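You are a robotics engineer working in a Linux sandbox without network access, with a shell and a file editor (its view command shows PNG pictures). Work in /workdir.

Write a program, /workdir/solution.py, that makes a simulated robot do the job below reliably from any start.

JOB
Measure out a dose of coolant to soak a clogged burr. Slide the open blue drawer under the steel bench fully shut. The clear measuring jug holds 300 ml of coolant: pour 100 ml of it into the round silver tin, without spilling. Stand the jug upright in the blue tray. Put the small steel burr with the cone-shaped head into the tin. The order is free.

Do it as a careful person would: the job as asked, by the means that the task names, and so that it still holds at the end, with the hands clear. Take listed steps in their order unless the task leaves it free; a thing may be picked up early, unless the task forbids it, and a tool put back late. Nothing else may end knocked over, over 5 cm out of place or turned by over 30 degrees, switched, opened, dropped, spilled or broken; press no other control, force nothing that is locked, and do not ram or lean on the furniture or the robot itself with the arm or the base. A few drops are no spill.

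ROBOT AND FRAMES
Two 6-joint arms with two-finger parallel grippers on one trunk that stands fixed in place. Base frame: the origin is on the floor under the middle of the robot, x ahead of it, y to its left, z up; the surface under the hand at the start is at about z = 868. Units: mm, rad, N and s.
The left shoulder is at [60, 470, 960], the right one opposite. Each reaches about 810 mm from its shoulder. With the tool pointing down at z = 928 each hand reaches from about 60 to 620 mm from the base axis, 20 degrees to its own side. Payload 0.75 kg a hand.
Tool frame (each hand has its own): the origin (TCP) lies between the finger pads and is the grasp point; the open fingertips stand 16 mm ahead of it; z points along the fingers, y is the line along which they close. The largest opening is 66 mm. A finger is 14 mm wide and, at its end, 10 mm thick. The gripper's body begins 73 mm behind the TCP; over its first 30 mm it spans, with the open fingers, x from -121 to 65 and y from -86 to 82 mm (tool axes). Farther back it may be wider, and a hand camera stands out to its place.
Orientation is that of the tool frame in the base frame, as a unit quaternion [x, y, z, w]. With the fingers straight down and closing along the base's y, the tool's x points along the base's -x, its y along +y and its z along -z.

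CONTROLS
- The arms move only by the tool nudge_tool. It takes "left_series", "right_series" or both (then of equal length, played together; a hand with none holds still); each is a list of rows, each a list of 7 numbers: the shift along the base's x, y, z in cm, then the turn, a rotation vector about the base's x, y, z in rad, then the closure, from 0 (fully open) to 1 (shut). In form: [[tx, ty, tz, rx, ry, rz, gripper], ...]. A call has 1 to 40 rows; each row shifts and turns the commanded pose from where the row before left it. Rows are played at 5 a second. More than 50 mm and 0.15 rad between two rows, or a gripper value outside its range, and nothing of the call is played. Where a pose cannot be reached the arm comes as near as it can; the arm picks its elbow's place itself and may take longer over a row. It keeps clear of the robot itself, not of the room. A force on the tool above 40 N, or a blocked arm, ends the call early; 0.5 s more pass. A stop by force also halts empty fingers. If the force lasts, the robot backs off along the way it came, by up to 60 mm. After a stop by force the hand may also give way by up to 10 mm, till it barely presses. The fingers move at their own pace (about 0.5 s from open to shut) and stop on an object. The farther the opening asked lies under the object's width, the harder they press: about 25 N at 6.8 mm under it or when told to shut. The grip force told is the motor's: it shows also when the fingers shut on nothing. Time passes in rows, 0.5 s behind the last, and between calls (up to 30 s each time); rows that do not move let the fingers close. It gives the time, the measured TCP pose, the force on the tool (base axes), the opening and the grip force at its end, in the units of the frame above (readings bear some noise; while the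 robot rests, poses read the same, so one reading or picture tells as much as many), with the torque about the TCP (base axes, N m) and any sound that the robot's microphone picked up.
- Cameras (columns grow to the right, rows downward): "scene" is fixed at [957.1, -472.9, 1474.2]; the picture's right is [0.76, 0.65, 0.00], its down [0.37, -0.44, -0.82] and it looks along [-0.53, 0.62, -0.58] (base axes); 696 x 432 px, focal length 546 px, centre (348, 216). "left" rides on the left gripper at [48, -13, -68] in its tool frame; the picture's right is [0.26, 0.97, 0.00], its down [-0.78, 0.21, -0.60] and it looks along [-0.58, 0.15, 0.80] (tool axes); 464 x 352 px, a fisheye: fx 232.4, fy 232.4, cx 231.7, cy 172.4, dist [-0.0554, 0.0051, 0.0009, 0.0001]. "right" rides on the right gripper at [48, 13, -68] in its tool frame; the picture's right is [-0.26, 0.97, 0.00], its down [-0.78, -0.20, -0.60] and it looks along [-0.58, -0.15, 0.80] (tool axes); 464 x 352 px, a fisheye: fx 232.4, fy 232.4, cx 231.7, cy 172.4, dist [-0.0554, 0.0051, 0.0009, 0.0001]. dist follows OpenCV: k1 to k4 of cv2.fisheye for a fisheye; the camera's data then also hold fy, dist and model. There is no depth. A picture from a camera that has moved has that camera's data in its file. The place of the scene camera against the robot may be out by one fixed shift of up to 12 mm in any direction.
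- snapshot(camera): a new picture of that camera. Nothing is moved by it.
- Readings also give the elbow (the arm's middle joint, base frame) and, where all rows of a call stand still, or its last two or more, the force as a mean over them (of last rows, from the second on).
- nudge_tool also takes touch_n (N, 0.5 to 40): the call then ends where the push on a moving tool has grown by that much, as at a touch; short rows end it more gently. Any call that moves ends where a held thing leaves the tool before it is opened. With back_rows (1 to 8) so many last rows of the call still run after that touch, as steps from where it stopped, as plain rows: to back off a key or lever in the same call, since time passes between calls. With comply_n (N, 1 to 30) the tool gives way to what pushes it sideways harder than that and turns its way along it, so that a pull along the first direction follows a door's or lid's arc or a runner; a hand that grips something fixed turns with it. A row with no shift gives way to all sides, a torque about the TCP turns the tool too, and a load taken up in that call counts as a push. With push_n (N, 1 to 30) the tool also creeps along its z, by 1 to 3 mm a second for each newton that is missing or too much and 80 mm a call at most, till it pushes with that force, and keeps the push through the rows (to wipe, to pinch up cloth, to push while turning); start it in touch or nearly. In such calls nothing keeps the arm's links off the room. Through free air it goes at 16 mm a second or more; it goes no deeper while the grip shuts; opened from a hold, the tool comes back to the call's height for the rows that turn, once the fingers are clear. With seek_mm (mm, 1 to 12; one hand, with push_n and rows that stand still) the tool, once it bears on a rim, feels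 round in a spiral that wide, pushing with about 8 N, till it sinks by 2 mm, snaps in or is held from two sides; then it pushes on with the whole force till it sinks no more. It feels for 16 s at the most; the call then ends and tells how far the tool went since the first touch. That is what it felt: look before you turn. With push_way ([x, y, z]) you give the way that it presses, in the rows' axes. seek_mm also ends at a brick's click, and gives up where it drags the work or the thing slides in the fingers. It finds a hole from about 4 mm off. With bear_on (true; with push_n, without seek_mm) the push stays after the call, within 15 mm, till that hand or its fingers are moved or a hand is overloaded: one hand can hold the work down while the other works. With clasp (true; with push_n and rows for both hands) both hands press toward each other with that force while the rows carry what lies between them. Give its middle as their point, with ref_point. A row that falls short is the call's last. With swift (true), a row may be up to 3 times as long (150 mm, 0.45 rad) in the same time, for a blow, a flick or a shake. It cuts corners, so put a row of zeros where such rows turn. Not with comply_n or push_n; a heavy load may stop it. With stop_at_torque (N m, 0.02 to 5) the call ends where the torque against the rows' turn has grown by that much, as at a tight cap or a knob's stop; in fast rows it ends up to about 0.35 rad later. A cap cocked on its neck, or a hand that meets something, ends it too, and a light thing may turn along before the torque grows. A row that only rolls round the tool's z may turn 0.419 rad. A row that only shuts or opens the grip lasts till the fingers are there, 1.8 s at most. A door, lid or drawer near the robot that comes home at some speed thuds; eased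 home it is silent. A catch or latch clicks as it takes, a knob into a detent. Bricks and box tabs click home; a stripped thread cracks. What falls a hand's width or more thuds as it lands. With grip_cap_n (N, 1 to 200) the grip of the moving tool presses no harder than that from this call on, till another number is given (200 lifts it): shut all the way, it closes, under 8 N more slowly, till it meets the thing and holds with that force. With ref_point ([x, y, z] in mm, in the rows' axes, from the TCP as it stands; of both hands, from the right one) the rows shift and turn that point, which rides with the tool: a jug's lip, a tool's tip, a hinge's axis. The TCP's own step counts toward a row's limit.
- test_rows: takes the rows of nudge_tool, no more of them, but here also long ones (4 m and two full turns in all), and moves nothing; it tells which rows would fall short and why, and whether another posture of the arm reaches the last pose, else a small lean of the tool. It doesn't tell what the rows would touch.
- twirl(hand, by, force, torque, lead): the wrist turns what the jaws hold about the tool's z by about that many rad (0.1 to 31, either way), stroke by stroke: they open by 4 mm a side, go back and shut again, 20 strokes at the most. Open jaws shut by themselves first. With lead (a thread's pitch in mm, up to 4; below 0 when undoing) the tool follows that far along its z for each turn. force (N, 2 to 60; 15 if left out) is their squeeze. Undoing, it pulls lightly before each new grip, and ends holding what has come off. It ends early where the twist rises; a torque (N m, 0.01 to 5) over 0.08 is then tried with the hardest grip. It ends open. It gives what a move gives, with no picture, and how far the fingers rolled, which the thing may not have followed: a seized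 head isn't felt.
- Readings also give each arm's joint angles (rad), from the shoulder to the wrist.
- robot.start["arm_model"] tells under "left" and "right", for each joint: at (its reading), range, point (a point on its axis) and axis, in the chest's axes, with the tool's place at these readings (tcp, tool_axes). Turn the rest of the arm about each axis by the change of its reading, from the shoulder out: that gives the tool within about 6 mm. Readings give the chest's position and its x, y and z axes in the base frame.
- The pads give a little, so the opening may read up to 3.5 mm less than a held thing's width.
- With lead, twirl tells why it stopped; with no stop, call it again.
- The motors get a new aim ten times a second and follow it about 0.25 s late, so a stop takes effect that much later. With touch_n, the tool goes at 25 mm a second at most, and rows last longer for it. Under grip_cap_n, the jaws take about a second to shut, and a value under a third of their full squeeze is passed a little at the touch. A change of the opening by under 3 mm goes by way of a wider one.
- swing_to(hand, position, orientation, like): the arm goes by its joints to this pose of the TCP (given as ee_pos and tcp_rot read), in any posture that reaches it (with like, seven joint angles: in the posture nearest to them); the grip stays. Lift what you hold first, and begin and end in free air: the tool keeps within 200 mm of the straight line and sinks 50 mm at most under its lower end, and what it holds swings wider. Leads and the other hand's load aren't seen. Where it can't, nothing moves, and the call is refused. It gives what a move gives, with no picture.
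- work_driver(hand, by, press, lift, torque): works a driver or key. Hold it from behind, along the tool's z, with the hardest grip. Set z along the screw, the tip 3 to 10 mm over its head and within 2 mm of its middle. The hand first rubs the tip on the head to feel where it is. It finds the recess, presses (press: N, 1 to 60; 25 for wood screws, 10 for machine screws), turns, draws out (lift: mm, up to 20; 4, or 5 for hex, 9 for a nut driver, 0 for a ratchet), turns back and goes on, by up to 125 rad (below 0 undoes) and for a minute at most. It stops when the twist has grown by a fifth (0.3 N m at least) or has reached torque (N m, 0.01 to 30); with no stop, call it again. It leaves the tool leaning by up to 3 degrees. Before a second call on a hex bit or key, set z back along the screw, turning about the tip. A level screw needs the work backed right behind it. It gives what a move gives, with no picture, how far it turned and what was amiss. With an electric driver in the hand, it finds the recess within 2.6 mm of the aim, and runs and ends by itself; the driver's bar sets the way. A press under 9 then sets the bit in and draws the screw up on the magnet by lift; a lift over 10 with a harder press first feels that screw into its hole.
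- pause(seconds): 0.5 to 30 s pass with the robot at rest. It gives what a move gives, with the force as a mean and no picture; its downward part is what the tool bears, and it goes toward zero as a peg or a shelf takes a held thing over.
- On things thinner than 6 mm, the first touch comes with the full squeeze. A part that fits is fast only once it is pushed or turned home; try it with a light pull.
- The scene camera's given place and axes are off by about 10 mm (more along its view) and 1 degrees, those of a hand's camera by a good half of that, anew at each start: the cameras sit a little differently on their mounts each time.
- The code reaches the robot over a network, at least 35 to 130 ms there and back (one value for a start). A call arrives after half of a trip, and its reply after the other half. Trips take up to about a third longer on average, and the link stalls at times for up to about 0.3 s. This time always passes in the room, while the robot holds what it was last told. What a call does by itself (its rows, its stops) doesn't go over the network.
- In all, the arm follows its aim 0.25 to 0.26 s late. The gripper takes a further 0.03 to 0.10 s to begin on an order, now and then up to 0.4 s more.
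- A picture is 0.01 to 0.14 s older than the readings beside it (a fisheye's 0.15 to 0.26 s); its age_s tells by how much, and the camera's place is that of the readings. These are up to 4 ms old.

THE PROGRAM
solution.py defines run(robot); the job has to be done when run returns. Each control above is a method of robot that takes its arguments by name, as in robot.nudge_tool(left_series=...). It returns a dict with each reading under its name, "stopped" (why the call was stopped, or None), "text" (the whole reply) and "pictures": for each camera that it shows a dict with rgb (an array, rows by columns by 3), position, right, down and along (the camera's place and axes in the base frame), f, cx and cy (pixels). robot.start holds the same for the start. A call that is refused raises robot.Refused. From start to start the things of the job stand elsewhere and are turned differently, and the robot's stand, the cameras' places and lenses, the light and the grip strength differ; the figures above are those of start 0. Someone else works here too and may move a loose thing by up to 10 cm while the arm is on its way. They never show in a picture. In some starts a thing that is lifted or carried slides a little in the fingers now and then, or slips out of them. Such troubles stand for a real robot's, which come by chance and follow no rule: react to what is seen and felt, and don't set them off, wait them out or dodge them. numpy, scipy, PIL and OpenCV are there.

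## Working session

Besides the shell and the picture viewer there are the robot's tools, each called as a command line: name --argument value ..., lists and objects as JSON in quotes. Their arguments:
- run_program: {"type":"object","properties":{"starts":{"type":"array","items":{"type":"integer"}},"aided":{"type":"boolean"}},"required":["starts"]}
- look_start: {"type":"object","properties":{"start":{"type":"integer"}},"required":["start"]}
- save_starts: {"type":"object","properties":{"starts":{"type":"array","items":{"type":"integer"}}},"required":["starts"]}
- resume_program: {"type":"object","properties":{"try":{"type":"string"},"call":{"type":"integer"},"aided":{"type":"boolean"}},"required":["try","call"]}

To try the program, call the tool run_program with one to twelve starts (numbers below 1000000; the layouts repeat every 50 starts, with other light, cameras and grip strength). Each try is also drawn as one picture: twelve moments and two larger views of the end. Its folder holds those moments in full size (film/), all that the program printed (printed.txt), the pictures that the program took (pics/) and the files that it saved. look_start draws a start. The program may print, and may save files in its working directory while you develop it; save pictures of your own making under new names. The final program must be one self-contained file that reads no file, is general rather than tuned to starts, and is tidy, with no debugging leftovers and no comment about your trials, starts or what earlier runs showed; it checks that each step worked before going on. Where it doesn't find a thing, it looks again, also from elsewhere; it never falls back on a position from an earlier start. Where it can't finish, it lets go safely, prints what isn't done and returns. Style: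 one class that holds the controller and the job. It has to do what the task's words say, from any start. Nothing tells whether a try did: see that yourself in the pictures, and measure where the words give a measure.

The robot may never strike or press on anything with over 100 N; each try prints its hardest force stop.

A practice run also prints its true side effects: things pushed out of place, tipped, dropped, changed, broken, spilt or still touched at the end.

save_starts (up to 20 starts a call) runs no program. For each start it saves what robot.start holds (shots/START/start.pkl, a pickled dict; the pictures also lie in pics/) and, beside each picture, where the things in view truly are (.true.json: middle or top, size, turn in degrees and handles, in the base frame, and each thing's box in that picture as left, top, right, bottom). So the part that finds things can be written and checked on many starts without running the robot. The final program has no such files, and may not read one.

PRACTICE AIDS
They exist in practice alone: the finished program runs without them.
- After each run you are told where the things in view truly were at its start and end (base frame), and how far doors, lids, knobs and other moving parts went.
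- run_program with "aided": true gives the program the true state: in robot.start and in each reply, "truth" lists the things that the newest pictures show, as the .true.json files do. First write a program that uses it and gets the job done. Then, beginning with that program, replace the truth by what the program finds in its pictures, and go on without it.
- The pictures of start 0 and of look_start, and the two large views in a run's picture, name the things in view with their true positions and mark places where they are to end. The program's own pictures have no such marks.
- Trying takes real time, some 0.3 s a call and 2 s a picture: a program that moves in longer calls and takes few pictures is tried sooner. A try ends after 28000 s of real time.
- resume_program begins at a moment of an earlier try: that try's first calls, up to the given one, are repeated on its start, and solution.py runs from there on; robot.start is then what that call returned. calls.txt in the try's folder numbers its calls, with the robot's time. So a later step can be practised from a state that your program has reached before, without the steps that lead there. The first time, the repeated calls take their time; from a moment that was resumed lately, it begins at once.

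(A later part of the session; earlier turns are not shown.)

```bash
cd /workdir && cat src/p_jug.py
```

```text
    # ------------------------------------------------------------ planning for the jug

    def hold_at(self, hand, grip, q):
        """The hold that a hand has on the standing jug at these joint angles."""
        hold = Hold(hand, grip, grip.held, JUG_WEIGHT - self.poured / 100, q, False)
        return hold._replace(strained=q[2] < STRETCHED or burden(hold, q) > BURDEN)

    def access(self, hand, grip, tool):
        """How freely a hand gets to this pose at the standing jug and away again; not above zero if it cannot."""
        path = [inverse(hand, tool)]
        path = path if path[0] is None else way_in(hand, grip, tool)
        least = min(*map(leeway, path), 0.3)
        if least <= 0:
            return least
        return min(least, *(self.room(arm_balls(hand, q, grip.opening), ("jug",)) / 80 for q in (path[0], path[-1])))

    def ease(self, hand, grip, tool):
        """As access, but the shoulder has to lift the jug there too; from about 0.1 on the arm carries it freely."""
        access, q = self.access(hand, grip, tool), inverse(hand, tool)
        return access if access <= 0 else min(access, 0.08 + (BURDEN - burden(self.hold_at(hand, grip, q), q)) / 5)

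    def room_on_bench(self, place):
        return min(self.room(placed(JUG_BALLS, place), ("jug", "bench")), place[0][0] - self.where["bench"][0][0] - 52)

    def room_in_tray(self, place):
        if "tray" not in self.where:
            return -1.0
        balls = placed(JUG_BALLS[JUG_BALLS[:, 2] < 50], compose(invert(self.where["tray"]), place))
        return ([195, 120] - np.abs(balls[:, :2]) - balls[:, 3:]).min()

    def rated(self, taker, places):
        """Those of these places that are free, the best first for a hand to take the jug by its handle there."""
        rated = []
        for place in places:
            room, toward = self.room_on_bench(place), SHOULDER[taker] - place[0]
            if room > 25:
                ease = self.ease(taker, HANDLE, compose(place, HANDLE.tool))
                merit = ease if ease > 0.12 else -0.3 - max(np.linalg.norm(toward) - 560, 0) / 300
                askew = abs(wrap(bearing(place[1][:, 0]) - bearing(toward)))
                deep = max(place[0][0] - self.where["bench"][0][0] - STRIP, 0)
                rated.append((merit + min(room, 70) / 250 - askew / 10 - deep / 200, place))
        return sorted(rated, key=lambda pair: -pair[0])

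    def bench_places(self, taker):
        spots = (np.array([x, y, BENCH]) for x in self.where["bench"][0][0] + np.arange(80, STRIP + 20, 30) for y in range(-260, 221, 30))
        return self.rated(taker, ((spot, about_z(yaw)) for spot in spots for yaw in TURNS[::6]
                                  if np.linalg.norm(SHOULDER[taker] - spot) < 700))

    def ways_to_carry(self, hold, start, place):
        """Ways from these joint angles to a place, in legs and with their merits: low beside the things, high over them."""
        hand, goal = hold.hand, lifted(hold, compose(place, invert(hold.held)))

        def room(pose):
            return self.room(np.vstack([placed(GRIPPER, pose), placed(JUG_BALLS, compose(pose, hold.held))]), ("jug", "bench"))

        for bulge, lead in product((0,) if hold.strained else (0, -35, 35, -70), (0, 1, -1)):
            poses = swing(hand, forward(hand, start), goal, bulge, lead)
            rooms = np.array([room(pose) for pose in poses])
            tight = rooms < np.clip(min(rooms[0], rooms[-1]) - 3, 5, 20)
            depths = np.array([compose(pose, hold.held)[0][0] for pose in poses]) - self.where["bench"][0][0]
            legs, cost = [], len(poses) / 10 + np.clip(40 - rooms, 0, 30).sum() / 30 + max(depths.max() - STRIP - 100, 0) / 5
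            for high, steps in groupby(range(len(poses) - 1), lambda k: tight[k] or tight[k + 1]):
                steps = list(steps)
                path = [inverse(hand, shifted(pose, high * (OVER - LIFT) * UP)) for pose in poses[steps[0]:steps[-1] + 2]]
                legs += [path[:1], *(path[k:k + 2] for k in range(1, len(path), 2))] if high else [path[:1], path[1:]]
                cost += high * len(steps) * (0.5 if hold.grip is HANDLE else 3)
            path = [start, *(q for leg in legs for q in leg)]
            if (any(q is None for q in path) or np.abs(np.diff(path, axis=0)).max() > 0.7
                    or depths.min() < min(depths[0] - 5, depths[-1] - 5, 45) or (hold.strained and tight.any())):
                continue
            strain = 0 if hold.strained else max(max(burden(hold, q) - BURDEN, 4 * (STRETCHED - q[2])) for q in path[1:])
            if strain < 0.4:
                yield -(cost + 20 * max(strain + 0.4, 0)) / 100, legs

    def best_stand(self, hold, start, places, tries):
        """The merit and the place of the best of some rated places that the jug, held so, can be carried to."""
        handy = self.access if hold.strained else self.ease
        eases = ((merit, handy(hold.hand, hold.grip, compose(place, invert(hold.held))), place) for merit, place in places)
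        stands = islice(((merit + ease, place) for merit, ease, place in eases if ease > (0 if hold.strained else 0.1)), 8 * tries)
        now = compose(forward(hold.hand, start), hold.held)[0]
        stands = sorted(stands, key=lambda pair: np.linalg.norm(pair[1][0] - now) / 2000 - pair[0])
        carried = ((merit + max((way[0] for way in self.ways_to_carry(hold, start, place)), default=-99), place)
                   for merit, place in stands)
        return max(islice((pair for pair in carried if pair[0] > -9), tries), key=lambda pair: pair[0], default=(-99, None))

    def swung_places(self, hold, taker):
        """The rated places to which a strained arm can bring the jug, by its waist and wrist alone."""
        tools = (swung(hold.hand, forward(hold.hand, hold.taken), 0, rad(waist), rad(yaw))
                 for waist, yaw in product(range(-32, 33, 4), range(-170, 171, 10)))
        return self.rated(taker, (compose(tool, hold.held) for tool in tools if leeway(inverse(hold.hand, tool)) > 0))

    def best_grip(self, taker):
        """The hand and the grip to take the jug with: the taker's at the handle, or one that brings it there."""
        if self.ease(taker, HANDLE, compose(self.where["jug"], HANDLE.tool)) > 0.1:
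            return taker, HANDLE
        holds, places, best = [], self.bench_places(taker), (-9, None)
        for rank, grips in enumerate(GRIPS):
            for hand, grip in product(HANDS, grips):
                tool = compose(self.where["jug"], grip.tool)
                access = self.access(hand, grip, tool)
                if access > 0.005:
                    holds.append((4 * min(access, 0.07) + min(access, 0.2) - 0.15 * rank, self.hold_at(hand, grip, inverse(hand, tool))))
        for merit, hold in sorted(holds, key=lambda pair: -pair[0]):
            if merit + 0.35 > best[0]:
                stand, _ = self.best_stand(hold, hold.taken, self.swung_places(hold, taker) if hold.strained else places, 2)
                best = max(best, (merit + stand / 2, (hold.hand, hold.grip)), key=lambda pair: pair[0])
        return best_of([best], -9, "the jug is out of reach")

    # ------------------------------------------------------------ handling the jug

    def see_hold(self):
        """Learn how the jug now hangs in the fingers and tell whether it has slid; raise if it is lost or nearly so."""
        hand, grip, last = self.hold[:3]
        if not grip.widths[0] < self.width(hand) < grip.widths[1]:
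            self.release(upright(compose(self.pose(hand), last)))
            raise RuntimeError("the fingers have not got the jug")
        if grip is not HANDLE or self.hold.strained:
            return False
        for _ in range(2):
            view, (position, axes) = self.look(hand), self.pose(hand)
            view.update(eye=(view["eye"] - position) @ axes, axes=view["axes"] @ axes)
            seen, score = find_held(view, grip.held, last)
            if score > 0.33:
                break
        else:
            jug = compose((position, axes), last)
            seen = compose(invert((position, axes)), (upright(jug)[0], jug[1]))
        feet = project(view, np.array([pose[0] + 49 * pose[1][:, 0] for pose in (seen, last)]))
        slid = np.linalg.norm(feet[0] - feet[1]) > 1.5
        self.hold = self.hold._replace(held=seen if slid else last)
        if score <= 0.33 or invert(seen)[0][2] > grip.tool[0][2] + 20 or np.linalg.norm(turn_of(seen[1].T @ grip.held[1])) > 0.3:
            raise RuntimeError("the jug has slid far in the fingers")
        return slid

    def last_look(self, hand):
        """The jug's pose as a hand sees it from close by; None if it is not where it was."""
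        jug, level = self.where["jug"], level_of(FULL - self.poured)
        seen, score = fit(self.look(hand), lambda eye: jug_outline(eye, level), jug,
                          np.array([10, 10, 4, 0.03, 0.03, 0.08]), (10, 6, 4, 3, 2, 1.5))
        return seen if score > 0.3 and np.linalg.norm(seen[0] - jug[0]) < 20 else None

    def take_jug(self, hand, grip):
        """Shut the fingers on the jug, unless it has been moved meanwhile."""
        tool = compose(self.where["jug"], grip.tool)
        self.travel(hand, inverse(hand, before(tool)))
        self.settle(hand)
        seen = self.last_look(hand)
        path = [None] if seen is None else way_in(hand, grip, (compose(seen, grip.tool)[0], tool[1]))
        if min(map(leeway, path)) < 0:
            self.forget("jug")
            return
        self.set_grip(hand, grip.opening)
        for q in path[1:]:
            self.reach(hand, q, 30 if q is path[-1] else 60)
            self.settle(hand, 2.5, 2)
        self.set_grip(hand, 0)
        self.hold = self.hold_at(hand, grip, self.aim[hand])
        self.see_hold()

    def release(self, place):
        """Open the fingers and draw them back from the jug, which stands about at this place."""
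        hand, grip = self.hold[:2]
        self.hold, self.where["jug"] = None, upright(place)
        self.forget("jug")
        self.ease_off(hand)
        self.set_grip(hand, grip.opening)
        for q in way_in(hand, grip, forward(hand, self.aim[hand]))[-2::-1]:
            if q is not None:
                self.reach(hand, q, 50)
        self.set_grip(hand, 66)

    def carry(self, place):
        """Carry the jug to hang upright over a place, and see after each leg of the way that it is still held well."""
        hand = self.hold.hand
        for _ in range(8):
            for leg in best_of(self.ways_to_carry(self.hold, self.aim[hand], place), -9, "there is no free way for the jug"):
                heavy = max(burden(self.hold, q) for q in (self.aim[hand], *leg)) > BURDEN - 0.6
                stopped = self.follow(hand, leg, 35 if heavy or len(leg) == 1 else 60, learn=False)
                if self.see_hold() or stopped:
                    break
            else:
                return
        raise RuntimeError("the jug could not be carried")

    def put_jug(self, place):
        """Lower the jug onto the place under it, and let go once that bears it."""
        hand, tool = self.hold.hand, compose(place, invert(self.hold.held))
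        if self.hold.strained:
            self.move(hand, tool, 25, learn=False)
        else:
            height = min(14, self.pose(hand)[0][2] - tool[0][2])
            self.move(hand, shifted(tool, height * UP), 30, learn=False)
            self.feel(hand, -UP, 100, 6, 20)
        self.release(place)

    def stand_down(self):
        """Stand the jug at the nearest free place."""
        hand, tool = self.hold.hand, forward(self.hold.hand, self.aim[self.hold.hand])
        if self.hold.strained:
            tool = swing(hand, tool, forward(hand, self.hold.taken))[0]
            return self.put_jug(compose(tool, self.hold.held))
        below = upright(compose(tool, self.hold.held))
        shifts = (far * heading(way) for far in range(0, 200, 20) for way in TURNS[::15])
        shift = next((shift for shift in shifts if leeway(inverse(hand, shifted(tool, shift))) > 0.06
                      and max(room(shifted(below, shift)) for room in (self.room_on_bench, self.room_in_tray)) > 12), 0 * UP)
        self.move(hand, shifted(tool, shift), 40, learn=False)
        return self.put_jug(shifted(below, shift))

    def stand_for(self, taker):
        """Stand the jug on the bench where this hand can take it by the handle, or nearer to that."""
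        hold = self.hold
        self.park(OTHER[hold.hand])
        places = self.swung_places(hold, taker) if hold.strained else self.bench_places(taker)
        place = best_of([self.best_stand(hold, self.aim[hold.hand], places, 8)], -9, "there is no free place for the jug")
        self.carry(place)
        self.put_jug(place)

    def fetch(self, taker):
        """Get the jug into this hand, by its handle, shifting it on the bench first as often as that takes."""
        for _ in range(8):
            self.park(OTHER[taker])
            self.locate(taker, ("jug", "tin"))
            hand, grip = self.best_grip(taker)
            self.park(OTHER[hand])
            self.take_jug(hand, grip)
            if self.holds_jug(taker) and grip is HANDLE and not self.hold.strained:
                return
            if self.hold:
                self.stand_for(taker)
        raise RuntimeError("could not get hold of the jug")

    # ------------------------------------------------------------ pouring

    def tipped(self, way, roll, tilt):
        """The right arm's joints for a tilt of the jug over the tin."""
        return inverse("right", compose(pouring(self.where["tin"][0], way, roll, tilt), invert(self.hold.held)))

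    def ways_to_pour(self):
        tin = self.where["tin"][0]
        for aside, roll in product(rad(np.arange(40, 111, 5)), rad(np.arange(0, 25, 4))):
            way = bearing(tin - SHOULDER["right"]) + aside
            path = [self.tipped(way, roll, tilt) for tilt in (0, 20, 40, 50, 60, 70)]
            least = min(map(leeway, path))
            if least > 0.04:
                room = min(self.room(self.balls("right", q), ("jug", "bench")) for q in path)
                footing = self.room_on_bench(upright(pouring(tin, way, roll, 0)))
                if room > 8:
                    yield (6 * min(least, 0.11) + min(room, 25) / 100 + min(footing, 15) / 200
                           - 2 * roll ** 2 - abs(aside - rad(70)) / 8), (way, roll)

    def tip(self, way, roll, start, end, speed):
        path = [self.tipped(way, roll, tilt) for tilt in np.linspace(start, end, int(abs(end - start) / 4) + 3)[1:]]
        if min(map(leeway, path)) < 0 or self.follow("right", path, speed, learn=False):
            raise RuntimeError("the arm could not tilt the jug")

    def gauge(self, tin):
        """The coolant in the tin in ml, as the left hand's camera sees it; None if the tin has left this pose."""
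        doses = []
        while not doses or (len(doses) < 3 and doses[0] > 0.8 * DOSE):
            view = self.look("left")
            seen, score = fit(view, tin_outline, tin, np.array([3, 3, 3, 0.01, 0.01, 1e-3]), (3, 2, 1.5, 1.2))
            if score < 0.4:
                return None
            doses.append(dose_in(view, seen))
        return np.median(doses)

    def instalments(self, way, roll, tin):
        """Tilt a little farther each time, reading the tin in between, when the jug is tilted back and the coolant at rest."""
        rest, peak = 44, self.peak + 4 * roll
        try:
            self.tip(way, roll, 0, rest, 60)
            self.settle("right", 3, 2)
            self.see_hold()
            while self.poured < DOSE - 3.5 and peak < 72 and self.gauge(tin) is not None:
                self.tip(way, roll, rest, peak - 4, 40)
                self.tip(way, roll, peak - 4, peak, 20)
                self.call("pause", seconds=2.5)
                rest, self.peak = peak - 6, max(self.peak, peak - 4 * roll - 3.5)
                self.tip(way, roll, peak, rest, 30)
                self.call("pause", seconds=1.5)
                dose = self.gauge(tin)
                if dose is None:
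                    break
                flowing, self.poured = dose > self.poured + 3, dose
                peak += -1.5 if self.see_hold() else np.clip((DOSE - dose - 5 * flowing) / 27, 0 if flowing else 0.25, 2.2)
        finally:
            if self.hold:
                self.hold = self.hold._replace(weight=JUG_WEIGHT - self.poured / 100)
                self.tip(way, roll, rest - 4, 0, 60)

    def pour_dose(self):
        self.fetch("right")
        for _ in range(5):
            tin = self.where["tin"][0]
            way, roll = best_of(self.ways_to_pour(), -1, "the jug cannot be brought over the tin")
            self.park("left")
            self.carry(upright(pouring(tin, way, roll, 0)))
            view = self.view_of("left", tin + 60 * UP, 25, 38, 280, self.tipped(way, roll, 70))
            if not self.spot("left", view, "tin"):
                self.locate("left", ("tin",))
                continue
            seen = self.search(view, "tin", 30)
            dose = None if seen is None else self.gauge(seen)
            if dose is None or np.linalg.norm(self.where["tin"][0] - tin) > 15:
                continue
            self.poured = dose
            if self.poured < DOSE - 3.5:
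                self.instalments(way, roll, seen)
            if self.poured >= DOSE - 3.5:
                return
        raise RuntimeError(f"the tin holds only about {self.poured:.0f} ml")

    # ------------------------------------------------------------ the tray

    def tray_places(self):
        """Places well inside the tray, the best first for the hand that holds the jug."""
        places = []
        for x, y, yaw in product(range(-120, 121, 20), range(-40, 41, 20), TURNS[::5]):
            place = compose(self.where["tray"], (np.array([x, y, TRAY_FLOOR]), about_z(yaw)))
            room = self.room_in_tray(place)
            if room > 15:
                places.append((min(room, 60) / 150 - np.hypot(x, y) / 2000, place))
        return sorted(places, key=lambda pair: -pair[0])

    def jug_in_tray(self):
        self.park("right")
        self.locate("left", ("jug",))
        self.locate_tray()
        x, y, _ = compose(invert(self.where["tray"]), self.where["jug"])[0]
        return abs(x) < 155 and abs(y) < 80

    def carry_to_tray(self):
        """Carry the jug over the tray, and on after it if it has been moved; give the place for the jug."""
        for _ in range(3):
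            place = best_of([self.best_stand(self.hold, self.aim["left"], self.tray_places(), 12)], -9, "the tray is out of reach")
            self.carry(place)
            tray = self.tray_from_scene()
            if tray is None or np.linalg.norm(tray[0] - self.where["tray"][0]) < 30:
                return place
            self.where["tray"] = tray
        raise RuntimeError("the tray does not stay in its place")

    def stow_jug(self):
        if self.hold:
            self.stand_for("left")
        for _ in range(3):
            if self.jug_in_tray():
                return
            self.fetch("left")
            self.put_jug(self.carry_to_tray())
        raise RuntimeError("the jug does not stand in the tray")
```

```bash
cd /workdir && cat src/n_looking.py src/o_drawer_burr.py
```

```text
    # ------------------------------------------------------------ looking

    def look(self, camera):
        return self.mend(camera, self.call("snapshot", camera=camera)["pictures"][camera])

    def mend(self, camera, picture):
        """The view in a picture; that of a hand is put right for its camera's place and has the fingers left out."""
        view = make_view(picture)
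        if camera in HANDS:
            tool = self.pose(camera)
            self.place_camera(camera, view)
            if self.mount[camera] is None and self.width(camera) > 65:
                error, score = mount_error(view, tool)
                self.mount[camera] = error if score > 0.75 else None
                self.place_camera(camera, view)
            cover_fingers(view, tool, self.width(camera))
        return view

    def place_camera(self, hand, view):
        eye, axes = compose(self.pose(hand), self.camera[hand])
        view.update(eye=eye if self.mount[hand] is None else eye + axes @ self.mount[hand], axes=axes.T)

    def note(self, hand, view, name, seen):
        """Weigh a sighting of a standing vessel against its place and the joints' offsets, as a Kalman filter does."""
        lines, points, _ = chain(hand, self.joints(hand))
        middle = seen[0] + 45 * seen[1][:, 2]
        miss = np.r_[middle - self.where[name][0] - 45 * UP, np.cross(UP, seen[1][:, 2])[:2]]
        slope = np.zeros((5, 16))
        slope[:, SLOT[hand]] = -np.vstack([np.cross(lines, middle - points).T, lines.T[:2]])
        slope[:2, SLOT[name]] = np.eye(2)
        noise = np.diag([2.5, 2.5, 2.5, *[TILT_NOISE[name]] * 2]) ** 2
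        noise[:3, :3] += 0.015 ** 2 * np.outer(middle - view["eye"], middle - view["eye"])
        for moved in (False, True):
            if moved:
                self.forget(name)
            weight = np.linalg.inv(slope @ self.doubt @ slope.T + noise)
            if miss @ weight @ miss < 22:
                break
        else:
            return False
        gain = self.doubt @ slope.T @ weight
        step, self.doubt = gain @ miss, self.doubt - gain @ slope @ self.doubt
        for h in HANDS:
            self.offset[h], self.aim[h] = self.offset[h] + step[SLOT[h]], self.aim[h] + step[SLOT[h]]
        for vessel in TILT_NOISE.keys() & self.where.keys():
            self.where[vessel] = shifted(self.where[vessel], [*step[SLOT[vessel]], 0])
        self.place_camera(hand, view)
        return True

    def forget(self, name):
        """A vessel may have moved: only what is seen from now on counts."""
        self.doubt[SLOT[name]] = self.doubt[:, SLOT[name]] = 0
        self.doubt[SLOT[name], SLOT[name]] = 100 ** 2 * np.eye(2)
        if name == "jug":
            self.turns = 0

    def lookout(self, hand, target, azimuth, elevation, distance, other=None):
        """Joint angles from which a hand's camera sees a point so, clear of its fingers; None if there are none."""
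        along = np.cos(elevation) * heading(azimuth) - np.sin(elevation) * UP
        right = heading(azimuth - np.pi / 2)
        axes = np.column_stack([right, np.cross(along, right), along])
        askance = turn([-0.25, 0, 0] if self.width(hand) > 50 else [-0.35, 0.45, 0])
        poses = (compose((target - distance * along, axes @ about_z(rad(roll)) @ askance), invert(self.camera[hand]))
                 for roll in range(0, 360, 20))
        choices = [q for q in (inverse(hand, pose) for pose in poses) if leeway(q) > 0.06]
        choices.sort(key=lambda q: np.abs(q - self.aim[hand]).sum() - 6 * min(leeway(q), 0.3))
        return next((q for q in choices if self.clearance(hand, q, other=other) > 30), None)

    def view_of(self, hand, target, aside, elevation, distance, other=None):
        """Bring a hand's camera to look at a point about so, and look; aside counts from the arm's own direction."""
        for farther in range(0, 400, 40):
            for share, lower in ((1, 0), (0.6, 0), (1, 0.15), (0.3, 0.15), (0, 0.3)):
                q = self.lookout(hand, target, bearing(target - SHOULDER[hand]) + share * rad(aside),
                                 max(rad(elevation) - lower, rad(34)), distance + farther, other)
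                if q is not None and self.route(hand, q) is not None:
                    self.travel(hand, q)
                    return self.look(hand)
        raise RuntimeError(f"the {hand} hand found no place to look from")

    def search(self, view, name, span):
        """A vessel's pose in a view, looked for around its known place or else all over the bench; None if it isn't there."""
        near, span = (self.where[name][0], span) if name in self.where else (np.array([560, -120, BENCH]), 330)
        seen, score = find_tin(view, near, span) if name == "tin" else find_jug(view, near, span, level_of(FULL - self.poured))
        return seen if score > GOOD_FIT[name] else None

    def spot(self, hand, view, name):
        """Learn what a hand's view tells of a vessel; tell whether it shows the vessel."""
        seen = self.search(view, name, 30) or self.search(view, name, 130)
        if seen is None:
            return False
        if name not in self.where:
            self.where[name] = np.array([*seen[0][:2], BENCH]), np.eye(3)
            self.forget(name)
        scores = turn_scores(view, seen) if name == "jug" else None
        if not self.note(hand, view, name, seen):
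            return False
        if name == "jug":
            self.turns = self.turns + scores
            self.where[name] = self.where[name][0], about_z(TURNS[self.turns.argmax()])
        return True

    def sure_of_turn(self):
        """Whether the evidence for the jug's best turn stands well above that for any other."""
        turns = self.turns + 0 * TURNS
        return turns.max() - turns[np.abs(wrap(TURNS - TURNS[turns.argmax()])) > 0.25].max() > 0.3

    def locate(self, hand, names, times=1):
        """Look from one side after the other until each of these vessels has been seen so often."""
        seen = dict.fromkeys(names, 0)
        for count, (aside, elevation) in enumerate(SIDES * 2):
            known = [self.where[name][0] for name in names if name in self.where]
            target = np.mean(known, axis=0) if len(known) == len(names) else np.array([520, 200 * np.sin(2 * count) - 120, BENCH])
            view = self.view_of(hand, target + 50 * UP, aside, elevation, 290 + 20 * count)
            for name in names:
                seen[name] += self.spot(hand, view, name)
                if count == len(SIDES) - 1 and not seen[name]:
                    self.where.pop(name, None)
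            if min(seen.values()) >= times and ("jug" not in names or self.sure_of_turn()):
                return
        raise RuntimeError("could not make out the " + " and the ".join(names))

    def tray_from_scene(self):
        """Where the fixed camera sees the tray, put right by what the hand's camera saw; None if it doesn't see it."""
        pose, score = find_tray([self.look("scene")])
        return shifted(pose, self.scene_shift) if score > 0.5 else None

    def locate_tray(self):
        views = []
        for aside, elevation in SIDES:
            target = self.where["tray"][0] if "tray" in self.where else np.array([560, 280, BENCH])
            views.append(self.view_of("left", target, aside / 2, elevation + 10, 420))
            pose, score = find_tray(views)
            if score > 0.5:
                self.where["tray"] = pose
            if score > 0.7 and len(views) > 1:
                afar = self.tray_from_scene()
                if afar is not None:
                    self.scene_shift = self.scene_shift + pose[0] - afar[0]
                return
        raise RuntimeError("could not make out the tray")

    def survey(self):
        """Find the vessels and the tray, and learn from them how each arm truly stands."""
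        views = {camera: self.mend(camera, picture) for camera, picture in self.robot.start["pictures"].items()}
        for name in ("jug", "tin"):
            seen = next(filter(None, (self.search(views[camera], name, 0) for camera in ("right", "scene", "left"))), None)
            if seen is not None:
                self.where[name] = np.array([*seen[0][:2], BENCH]), np.eye(3)
        tray, score = find_tray([views["scene"]])
        if score > 0.5:
            self.where["tray"] = tray
        for hand in HANDS:
            self.resync(hand)
        for hand in ("right", "left"):
            self.park(OTHER[hand])
            self.locate(hand, ("jug", "tin"), 3)
        self.locate_tray()

    # ------------------------------------------------------------ the drawer

    def see_drawer(self, near):
        """Look down past the bench's edge and note where that runs; give an open drawer's front, or None."""
        view = self.view_of("left", near, 0, 80, 330)
        front, share = find_drawer(view)
        if share < 0.25:
            return None
        edge, step = find_edge(view, front)
        if step > 0.05:
            self.where["bench"] = np.array([edge, 0, BENCH]), np.eye(3)
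        return front

    def ways_to_push(self, front):
        """Poses, still to be shifted along x, that set the shut fingers against the drawer beside its handle."""
        edge = self.where["bench"][0][0]
        for aside, lean, azimuth, roll in product((-150, 150), (30, 42, 54), (0, -20, 20), (0, 180)):
            axes = tool_axes(rad(azimuth), rad(lean), rad(roll))
            tool = np.array([0, front[1] + aside, DRAWER_TOP - 35]) - 16 * axes[:, 2], axes
            path = [inverse("left", shifted(tool, [x, 0, 0])) for x in (front[0] - 30, edge, edge + 50)]
            if min(map(leeway, path)) > 0.05:
                room = min(*(self.clearance("left", q, ["bench"], 0) for q in path[:2]),
                           self.room(self.balls("left", path[1], 0)[2 * len(FINGER):]))
                yield min(room, 25) + 20 * min(*map(leeway, path), 0.4) - abs(azimuth) / 10, tool

    def push_drawer(self, front, firmly):
        """Ease the drawer in till it comes to a stop."""
        hand, tool = "left", best_of(self.ways_to_push(front), 0, "the hand cannot get at the drawer")
        ready, nearly = (shifted(tool, [x, 0, 0]) for x in (front[0] - 35, self.where["bench"][0][0] - 20))
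        self.set_grip(hand, 0)
        self.travel(hand, inverse(hand, shifted(ready, 110 * UP)))
        self.move(hand, ready, 80)
        self.settle(hand, 4)
        self.move(hand, nearly, 20, learn=False)
        self.pushed = self.feel(hand, heading(0), 70, firmly, 5)
        self.move(hand, ready, 60, learn=False)
        self.move(hand, shifted(ready, 110 * UP))
        self.set_grip(hand, 66)

    def shut_drawer(self):
        looks = (self.see_drawer(np.array([x, y, DRAWER_TOP])) for x, y in product((330, 240), (180, 0, 380)))
        front = next((front for front in looks if front is not None), None)
        if front is None and self.pushed:
            return
        if front is None:
            raise RuntimeError("could not find the open drawer")
        for firmly in (6, 9, 12):
            closer = self.see_drawer(front)
            front = front if closer is None else closer
            self.push_drawer(front, firmly)
            if self.pushed and self.see_drawer(front + [50, 0, 0]) is None:
                return
        raise RuntimeError("the drawer does not shut")

    # ------------------------------------------------------------ the burr

    def burr_in(self, view, near, span):
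        """The burr's pose on the bench within the right hand's reach, if this view shows it."""
        edge, tin = self.where["bench"][0][0], self.where["tin"][0]

        def allowed(places):
            return ((places[..., 0] > edge) & (np.linalg.norm(places - SHOULDER["right"], axis=-1) < 720)
                    & (np.linalg.norm(places - tin, axis=-1) > 45))

        pose, score = find_burr(view, near, span, allowed)
        return pose if score > (0.78 if span > 50 else 0.7) else None

    def locate_burr(self, near):
        """Search the bench from several sides, and make sure of what turns up from close by."""
        for count, (aside, elevation) in enumerate(SIDES * 2):
            target = near + 30 * count * heading(2.4 * count)
            burr = self.burr_in(self.view_of("right", target, aside, elevation + 15, 300), target, 220)
            if burr is not None:
                burr = self.burr_in(self.view_of("right", burr[0], 0, 75, 190), burr[0], 120)
            if burr is not None:
                return burr
        raise RuntimeError("could not find the burr")

    def burr_grip(self, burr):
        """The tool's pose with the fingertips on the bench astride the shank, leaning away from what stands near."""
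        def choices():
            for along, sideways, roll in product((0, -20, 20, -40, 40), (0, -12, 12, -24, 24), (0, np.pi)):
                axes = burr[1] @ turn([rad(sideways), 0, 0]) @ tool_axes(0, rad(along), roll)
                tool = burr[0] - 7 * burr[1][:, 0] - axes @ [3.5, 0, 16], axes
                path = [inverse("right", shifted(tool, by)) for by in (-10 * UP, 0 * UP, -90 * axes[:, 2])]
                if min(map(leeway, path)) > 0.05:
                    room = min(self.clearance("right", q, ["bench"], 24) for q in path[1:])
                    yield min(room, 10) + 10 * min(*map(leeway, path), 0.4) - abs(along) / 15 - abs(sideways) / 4, tool
        return best_of(choices(), -15, "the burr is out of reach")

    def holds_burr(self):
        return self.grip["right"] == 1 and 1.5 < self.width("right") < 14

    def take_burr(self, burr):
        """Pick the burr up; give where it lies in the tool frame, or None if the hand has not got it."""
        hand, tool = "right", self.burr_grip(burr)
        self.travel(hand, inverse(hand, shifted(tool, -90 * tool[1][:, 2])))
        self.settle(hand)
        burr = self.burr_in(self.look(hand), burr[0], 30)
        if burr is None:
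            return None
        tool = self.burr_grip(burr)
        self.set_grip(hand, 24)
        self.travel(hand, inverse(hand, shifted(tool, -90 * tool[1][:, 2])))
        self.move(hand, shifted(tool, 35 * UP), 60)
        self.move(hand, shifted(tool, 12 * UP), 30)
        self.settle(hand, 2.5, 2)
        self.feel(hand, -UP, 32, 4.5, 15)
        self.ease_off(hand)
        self.set_grip(hand, 0)
        self.move(hand, shifted(tool, 25 * UP), 40)
        self.move(hand, shifted(tool, -90 * tool[1][:, 2]), 60)
        return (burr[0] + 4 * UP - tool[0]) @ tool[1] if self.holds_burr() else None

    def ways_into_tin(self, burr):
        tin = self.where["tin"][0]
        for lean, roll in product((0, 10, 20, 30), range(0, 360, 30)):
            axes = tool_axes(bearing(tin - SHOULDER["right"]), rad(lean), rad(roll))
            tool = tin + (18 + lean / 2) * UP - axes @ (burr - [0, 0, lean / 2]), axes
            path = [inverse("right", shifted(tool, z * UP)) for z in (0, 65)]
            if min(map(leeway, path)) > 0.05:
                room = min(self.clearance("right", path[0], ["bench", "tin"], 16), 20)
                yield room + 20 * min(*map(leeway, path), 0.3) - lean - np.abs(path[0] - self.aim["right"]).sum(), tool

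    def drop_burr(self, burr):
        """Lower the burr into the tin, where that now stands, and let it go just over the floor."""
        hand = "right"
        for _ in range(3):
            tin, tool = self.where["tin"][0], best_of(self.ways_into_tin(burr), -50, "the tin is out of reach")
            self.travel(hand, inverse(hand, shifted(tool, 65 * UP)))
            self.settle(hand)
            if not self.holds_burr():
                return
            if not self.spot(hand, self.look(hand), "tin"):
                self.locate(hand, ("tin",))
            elif np.linalg.norm(self.where["tin"][0] - tin) < 15:
                self.move(hand, shifted(tool, self.where["tin"][0] - tin), 40)
                self.set_grip(hand, 16)
                self.move(hand, shifted(tool, 65 * UP), 60)
                return
        raise RuntimeError("the tin does not stay in its place")

    def burr_lies_in_tin(self):
        for aside in (0, 50, -50):
            view = self.view_of("right", self.where["tin"][0], aside, 85, 200)
            self.spot("right", view, "tin")
            tin = self.where["tin"][0]
            if find_burr(view, tin, 40, lambda places: np.linalg.norm(places - tin, axis=-1) < 34)[1] > 0.65:
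                return True
        return False

    def put_burr(self):
        self.park("left")
        near = np.array([self.where["bench"][0][0] + 130, self.where["tin"][0][1] - 80, BENCH])
        for _ in range(5):
            burr = self.locate_burr(near)
            taken, near = self.take_burr(burr), burr[0]
            if taken is not None:
                self.drop_burr(taken)
            self.set_grip("right", 66)
            if self.burr_lies_in_tin():
                return
        raise RuntimeError("the burr could not be got into the tin")
```

```bash
cd /workdir && cat src/b_shapes.py src/c_vision.py src/f_grips.py src/e_find.py
```

```text
# ---------------------------------------------------------------- room to move, reckoned with balls (x, y, z, radius)

FINGER = np.array([[3, 2, 12, 4], [3, 5, 2, 7], [3, 8, -12, 11], [3, 11, -30, 16], [15, 13, -54, 16], [-9, 13, -54, 16]])
GRIPPER = np.array([*([3, y, -94, 32] for y in (-62, -31, 0, 31, 62)), [56, 0, -80, 22], [-85, 0, -118, 42],
                    [0, 0, -140, 45], [0, 0, -185, 45]])
JUG_BALLS = np.array([[0, 0, 40, 52], [0, 0, 100, 60], [-60, 0, 135, 14], [94, 0, 30, 12],
                      *([38 * np.cos(a), 38 * np.sin(a), 11, 11] for a in np.arange(8) * np.pi / 4)])


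def placed(balls, pose):
    return np.column_stack([pose[0] + balls[:, :3] @ pose[1].T, balls[:, 3]])


def arm_balls(hand, q, opening):
    _, points, tool = chain(hand, q)
    finger = FINGER + [0, opening / 2, 0, 0]
    links = np.vstack([np.linspace(points[0], points[2], 5)[2:], np.linspace(points[2], points[3], 6)[1:]])
    return np.vstack([placed(np.vstack([finger, finger * [1, -1, 1, 1], GRIPPER]), tool),
                      np.column_stack([links, np.full(len(links), 45)])])


def gap(balls, *beyond):
    """The least gap between balls and a solid, from how far their middles lie beyond its faces."""
    beyond = np.array(beyond)
    return (np.linalg.norm(np.maximum(beyond, 0), axis=0) + np.minimum(beyond.max(axis=0), 0) - balls[:, 3]).min()


def gap_to(balls, name, pose):
    x, y, z = ((balls[:, :3] - pose[0]) @ pose[1]).T
    if name == "tin":
        return gap(balls, np.hypot(x, y) - 45, z - 50)
    if name == "tray":
        return gap(balls, np.abs(x) - 200, np.abs(y) - 125, z - 40)
    if name == "jug":
        return min(gap(balls, np.hypot(x, y) - 48 - 0.085 * z, z - 145), gap(balls, np.abs(x - 13) - 87, np.abs(y) - 12, z - 145))
    return gap(balls, -x, z)


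# ---------------------------------------------------------------- pictures

def blur(image, sigma):
    return cv2.GaussianBlur(image, (0, 0), sigma)


def make_view(picture):
    """A picture with its camera, its colour channels and a field that tells how its edges run."""
    level = np.log(blur(picture["rgb"].astype(np.float32), 0.7) + 25)
    light = level.mean(axis=2)
    green = blur(level[..., 1] - (level[..., 0] + level[..., 2]) / 2, 0.8)
    slope = sum(cv2.Scharr(c, -1, 1, 0, scale=1 / 32) ** 2 - cv2.Scharr(c, -1, 0, 1, scale=1 / 32) ** 2
                + 2j * cv2.Scharr(c, -1, 1, 0, scale=1 / 32) * cv2.Scharr(c, -1, 0, 1, scale=1 / 32)
                for c in (light, 2.5 * green))
    edges = np.dstack([slope.real, slope.imag]).astype(np.float32)
    edges /= (2 * blur(np.abs(slope).astype(np.float32), 2.0) + 0.006 ** 2)[..., None]
    free = np.ones(light.shape, np.float32)
    if picture.get("model") == "fisheye":
        row, column = np.indices(light.shape)
        free[np.hypot(column - picture["cx"], row - picture["cy"]) > 0.97 * picture["f"]] = 0
    axes = Rotation.from_matrix([picture["right"], picture["down"], picture["along"]]).as_matrix()
    return dict(picture, eye=np.array(picture["position"], float), axes=axes, light=light, green=green,
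                edges=edges, free=free)


def project(view, points):
    x, y, z = np.moveaxis((points - view["eye"]) @ view["axes"].T, -1, 0)
    if view.get("model") == "fisheye":
        r = np.hypot(x, y) + 1e-9
        angle = np.arctan2(r, z)
        scale = angle * np.polyval([*view["dist"][::-1], 1], angle ** 2) / r
    else:
        scale = 1 / np.maximum(z, 1)
    return np.stack([view["f"] * scale * x + view["cx"], view.get("fy", view["f"]) * scale * y + view["cy"]], -1)


def sample(image, pixels):
    """Values of an image at pixel positions; zero outside it."""
    row = np.clip(pixels, -99, 9999).astype(np.float32).reshape(1, -1, 2)
    parts = [cv2.remap(image, row[:, k:k + 30000], None, cv2.INTER_LINEAR) for k in range(0, row.shape[1], 30000)]
    return np.hstack(parts).reshape(pixels.shape[:-1] + image.shape[2:])


def across(view, points, tangents):
    """Pixels of an outline's points, and the directions across the outline there."""
    pixels = project(view, points)
    along = unit(project(view, points + tangents) - pixels)
    return pixels, along[..., ::-1] * [1, -1]


def agreement(edges, pixels, normals):
    """How well the picture's edges run along an outline: about 1 on an edge, 0 off it."""
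    field, (x, y) = sample(edges, pixels), np.moveaxis(normals, -1, 0)
    return field[..., 0] * (x * x - y * y) + field[..., 1] * 2 * x * y


def fit(view, outline, pose, spread, reaches=(6, 4, 3, 2, 1.5, 1.2)):
    """Pull a thing's outline onto the picture's edges; give its pose and how well it lies on them.

    outline(eye) gives points and tangents in the thing's frame; spread tells how far the pose may be
    out along and about the base axes.
    """
    position, axes = pose
    offsets = np.arange(-14, 14.1, 0.5)
    gone = np.zeros(6)
    for reach in reaches:
        arms, tangents = (part @ axes.T for part in outline((view["eye"] - position) @ axes))
        pixels, normals = across(view, position + arms, tangents)
        profile = agreement(view["edges"], pixels[:, None] + offsets[:, None] * normals[:, None], normals[:, None])
        before, here, after = profile[:, :-2], profile[:, 1:-1], profile[:, 2:]
        merit = np.where((here > before) & (here >= after), here, 0) * np.exp(-0.5 * (offsets[1:-1] / reach) ** 2)
        rows, best = np.arange(len(arms)), merit.argmax(axis=1)
        a, b, c = before[rows, best], here[rows, best], after[rows, best]
        miss = offsets[1 + best] + 0.25 * (a - c) / np.minimum(a - 2 * b + c, -1e-6)
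        strength = np.clip(merit[rows, best], 0, 1)
        pull = np.stack([((project(view, position + arms + d) - pixels) * normals).sum(1) for d in np.eye(3)], 1)
        jacobian, step = np.hstack([pull, np.cross(arms, pull)]), np.zeros(6)
        for tolerance in (reach, reach / 2, reach / 3):
            weight = 0.3 * strength / (1 + ((miss - jacobian @ step) / tolerance) ** 2)
            step = np.linalg.solve(jacobian.T * weight @ jacobian + np.diag(spread ** -2.0),
                                   jacobian.T @ (weight * miss) - gone / spread ** 2)
        position, axes, gone = position + step[:3], turn(step[3:]) @ axes, gone + step
    return (position, axes), match(view, outline, (position, axes))


def match(view, outline, pose):
    """Mean agreement over the part of an outline that is in view; little in view counts against it."""
    arms, tangents = (part @ pose[1].T for part in outline((view["eye"] - pose[0]) @ pose[1]))
    pixels, normals = across(view, pose[0] + arms, tangents)
    return agreement(view["edges"], pixels, normals).sum() / max(sample(view["free"], pixels).sum(), 0.7 * len(arms))


def arc(radius, z, start=0.0, end=2 * np.pi, count=48):
    a = start + (end - start) * (np.arange(count) + 0.5) / count
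    return (np.stack([radius * np.cos(a), radius * np.sin(a), np.full(count, z)], 1),
            np.stack([-np.sin(a), np.cos(a), 0 * a], 1))


def line(a, b, count):
    a, b = np.array(a, float), np.array(b, float)
    return a + np.outer((np.arange(count) + 0.5) / count, b - a), np.tile(unit(b - a), (count, 1))


def joined(parts):
    return np.vstack([p[0] for p in parts]), np.vstack([p[1] for p in parts])


# ---------------------------------------------------------------- ways to hold the jug, whose handle lies along its +x

Grip = namedtuple("Grip", "tool held at_handle opening widths")
Hold = namedtuple("Hold", "hand grip held weight taken strained")      # held is the jug's pose in the tool frame


def handle_grip(lean):
    """The fingers pinch the handle, and in shutting brace their tips against the wall."""
    axes = tool_axes(np.pi, rad(lean))
    tool = np.array([48, 0, 55]) - 16 * axes[:, 2], axes
    return Grip(tool, invert(shifted(tool, [8, 0, 0])), True, 66, (15, 30))


def rim_grips(lean, depth, ahead):
    """One finger inside the wall and one outside, anywhere but at the handle or the spout."""
    grips = []
    for side in rad([*range(45, 146, 10), *range(-145, -44, 10)]):
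        for way in (side + np.pi / 2, side - np.pi / 2):
            axes = tool_axes(way, rad(lean))
            tips = 55 * heading(side) + ahead * heading(way) + (145 - depth) * UP
            tool = tips - axes @ [3.5, 0, 16], axes
            if gap_to(placed(GRIPPER, tool), "jug", (np.zeros(3), np.eye(3))) > -6:
                grips.append(Grip(tool, invert(tool), False, 36, (0.5, 18)))
    return grips


HANDLE = handle_grip(50)
GRIPS = [[HANDLE], rim_grips(45, 33, 26), [handle_grip(60), *rim_grips(55, 18, 18)],
         [handle_grip(68), *rim_grips(60, 13, 18)]]        # firmest first; the later ones reach farther


def before(tool):
    """Where the hand waits and looks before it takes the jug."""
    return shifted(tool, -80 * tool[1][:, 2])


def way_in(hand, grip, tool):
    """Joint angles on the way to a grip: along the fingers to the handle, but from above to the rim."""
    q = inverse(hand, tool)
    between = [inverse(hand, blend(before(tool), tool, 0.5))] if grip.at_handle else [hoisted(hand, q, 55), hoisted(hand, q, 24)]
    return [inverse(hand, before(tool)), *between, q]


def burden(hold, q):
    """The torque in N m that the arm's own weight and the jug put on the shoulder."""
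    _, points, tool = chain(hold.hand, q)
    masses = np.array([points[2], points[3], tool[0], compose(tool, hold.held)[0]])
    return (masses - points[0]) @ heading(SENSE[hold.hand] * q[0]) @ [9.35, 8.83, 5.08, hold.weight] / 1000


def lifted(hold, tool):
    """The tool's pose with the jug just off the bench; a strained arm lifts it by the wrist alone."""
    if not hold.strained:
        return shifted(tool, LIFT * UP)
    tip = turn(rad(10) * unit(np.cross(tool[1][:, 2], UP)))
    return wrist_of(tool) + HAND * tip @ tool[1][:, 2], tip @ tool[1]


def upright(pose):
    """Where the jug would stand on the bench under this pose."""
    return np.array([*pose[0][:2], BENCH]), about_z(bearing(pose[1][:, 0]))


def best_of(choices, least, lack):
    """Of (merit, choice) pairs, the choice of the highest merit; raises if none has more than the least."""
    merit, choice = max(choices, key=lambda pair: pair[0], default=(least, None))
    if merit <= least:
        raise RuntimeError(lack)
    return choice


def pouring(tin, way, roll, tilt):
    """The jug's pose, tilted by so many degrees toward a way and rolled about its axis, with its lip over the tin."""
    axes = about_z(way + np.pi) @ about_y(-rad(tilt)) @ about_z(-roll)
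    height = max(88, LIFT + 144.5 * np.cos(rad(tilt)) - 0.22 * tilt)
    lip = tin - (6 + 0.8 * max(60 - tilt, 0)) * heading(way) + height * UP
    return lip - axes @ [-68, -20 * roll, 144.5], axes


def find_held(view, taken, last):
    """The pose of the jug that hangs by its handle, in a view in the tool frame: as last seen, or slid from as taken."""
    pivot, edges, guesses = np.array([56, 0, 55]), blur(view["edges"], 1.2), []
    shifts = np.mgrid[-8:9:2, -1.5:2:1.5, -18:8:1.5].reshape(3, -1).T @ taken[1].T
    for pitch in rad(np.arange(-4, 31, 2)):
        axes = taken[1] @ about_y(-pitch)
        foot = taken[0] + (taken[1] - axes) @ pivot
        points, tangents = (part @ axes.T for part in held_outline((view["eye"] - foot) @ axes))
        score = agreement(edges, *across(view, foot + shifts[:, None] + points, tangents)).mean(1)
        guesses.append((score.max(), (foot + shifts[score.argmax()], axes)))
    poses = [last] + [pose for _, pose in sorted(guesses, key=lambda pair: -pair[0])[:6]]
    fits = [fit(view, held_outline, pose, np.array([3, 1.5, 3, 0.015, 0.04, 0.015]), (3, 2, 1.5, 1.2)) for pose in poses]
    best = max(fits, key=lambda pair: pair[1])
    return fits[0] if fits[0][1] > best[1] - 0.04 else best


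def find_burr(view, near, span, allowed):
    """The place on the bench that looks most like the burr's dark shape, and how much; its x points to the cone's tip."""
    places = bench_grid(near, span + 40, 2).reshape(span + 41, span + 41, 3)
    pixels = project(view, places + 5 * UP)
    matt = cv2.morphologyEx(sample(view["light"], pixels), cv2.MORPH_OPEN, np.ones((3, 3)))
    dark = np.minimum(cv2.morphologyEx(matt, cv2.MORPH_BLACKHAT, np.ones((11, 11))), 0.5)
    usable = allowed(places) & (np.abs(places - near)[..., :2].max(axis=2) <= span)
    usable &= cv2.blur(sample(view["free"], pixels), (25, 25)) > 0.85
    usable &= blur(np.abs(sample(view["green"] - np.median(view["green"]), pixels)), 2) < 0.1
    offsets, ray = bench_grid([0, 0], 36, 2).reshape(37, 37, 3), unit(view["eye"] - near)
    best = (None, 0.0)
    for axes in (about_z(a) for a in rad(np.arange(0, 180, 7.5))):
        x, y = offsets @ axes[:, 0], np.abs(offsets @ axes[:, 1])
        radius = np.interp(x, [-27, -25, 6, 9, 25, 27], [-1, 3, 3, 5.5, 1, -1]) * np.hypot(1, ray @ axes[:, 1] / ray[2])
        shape = np.clip((radius - y) / 3 + 0.5, 0, 1) * (np.abs(x) < 27)
        window = (np.abs(x) < 35) * (y < 12) * np.where((np.abs(x) > 28) & (y < 5), 6.0, 1.0)
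        window /= window.sum()
        shape -= (window * shape).sum()
        variance = np.maximum(cv2.filter2D(dark ** 2, -1, window) - cv2.filter2D(dark, -1, window) ** 2, 0)
        scale = usable / np.sqrt((window * shape ** 2).sum() * (variance + 0.03 ** 2))
        for halves in (0, 1):
            score = cv2.filter2D(dark, -1, np.rot90(window * shape, 2 * halves).copy()) * scale
            if score.max() > best[1]:
                best = ((places.reshape(-1, 3)[score.argmax()], axes @ about_z(halves * np.pi)), score.max())
    return best


def paint(view):
    """Masks of the tray's sky blue, of the drawers' violet blue, and of what is plainly neither."""
    r, g, b = np.moveaxis(np.log(blur(view["rgb"].astype(np.float32), 1.0) + 10), -1, 0)
    cast = view["light"] > np.percentile(view["light"], 60)
    cast &= np.abs(b - r) < 0.25
    g, b = g - np.median((g - r)[cast]), b - np.median((b - r)[cast])
    blue, sky = b - r > 0.35, g - r > 0.25 * (b - r)
    plain = (b - r < 0.2) & (view["light"] > np.median(view["light"][cast]) - 0.45)
    return (view["free"] * mask for mask in (blue & sky, blue & ~sky, plain))


def find_tray(views):
    """Middle and turn of the rectangle that covers the most blue and the least bare bench."""
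    places = bench_grid([600, 200], 600, 10).reshape(121, 121, 3)
    votes, seen = 0, 0
    for view in views:
        sky, _, plain = paint(view)
        pixels = project(view, places + 22 * UP)
        votes, seen = votes + sample(sky - plain, pixels), seen + sample(sky + plain, pixels)
    votes, offsets = votes / np.maximum(seen, 1), bench_grid([0, 0], 250, 10).reshape(51, 51, 3)
    best = (None, 0.0)
    for axes in (about_z(a) for a in rad(np.arange(0, 180, 3))):
        inside = np.clip(([210, 135] - np.abs(offsets @ axes)[..., :2]) / 10, 0, 1).prod(axis=2)
        cover = cv2.filter2D(votes, -1, inside / inside.sum(), borderType=cv2.BORDER_CONSTANT)
        if cover.max() > best[1]:
            best = ((places.reshape(-1, 3)[cover.argmax()], axes), cover.max())
    return best


def find_edge(view, front):
    """The x at which the bright bench top begins, behind the front of the open drawer, and how plain the step is."""
    xs = front[0] + np.arange(0.0, 250)
    pixels = project(view, np.stack(np.broadcast_arrays(xs[:, None], front[1] + np.arange(-250, 251, 10), BENCH), -1))
    light, free = sample(view["light"], pixels), sample(view["free"], pixels) > 0.9
    step = np.clip(light[6:] - light[:-6], -0.5, 0.5) * free[6:] * free[:-6]
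    grey = (np.abs(sample(view["green"] - np.median(view["green"]), pixels)) < 0.04) * free
    bright = cv2.blur(((light > np.percentile(view["light"], 90) - 0.35) * grey).astype(np.float32), (1, 41))
    score = (step[:-20] * bright[26:]).mean(axis=1)
    return xs[3 + score.argmax()], score.max()


def find_drawer(view):
    """The middle of the upper front edge of a drawer that stands open, and the share of its top that shows blue."""
    places = np.mgrid[100:601:2, -900:701:10, DRAWER_TOP:DRAWER_TOP + 1].reshape(3, 251, 161).transpose(1, 2, 0)
    _, violet, _ = paint(view)
    top = cv2.blur(sample(violet, project(view, places)), (43, 7), borderType=cv2.BORDER_CONSTANT)
    score = top - np.roll(top, -9, axis=0)
    row = score.max(axis=1).argmax()
    return places[row, top[row] > 0.85 * top[row].max()].mean(axis=0) - [10, 0, 0], score.max()


def dose_in(view, tin):
    """The coolant in the tin in ml, from how far below the rim it meets the far wall."""
    z, angles = np.arange(-4, 58, 0.25), bearing(tin[0] - view["eye"]) + rad(np.arange(-40, 41, 2))
    wall = np.stack(np.broadcast_arrays(TIN_BORE * np.cos(angles), TIN_BORE * np.sin(angles), z[:, None]), -1)
    grey = sample(view["rgb"].astype(np.float32).mean(axis=2), project(view, tin[0] + wall @ tin[1].T))
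    rise = np.gradient(blur(np.median(grey, axis=1)[:, None], 3)[:, 0], z) / np.median(grey[(z > 35) & (z < 45)])

    def middle(weight):
        weight = np.maximum(weight - weight.max() / 2, 0) * (np.abs(z - z[weight.argmax()]) < 4)
        return z @ weight / weight.sum()

    fall = -rise * (z > 1) * (z < 45)
    if fall.max() < 0.035:
        return 0.0
    return max(0.0, TIN_DEPTH - middle(rise * (z > 45)) + middle(fall)) * np.pi * TIN_BORE ** 2 / 1000
```

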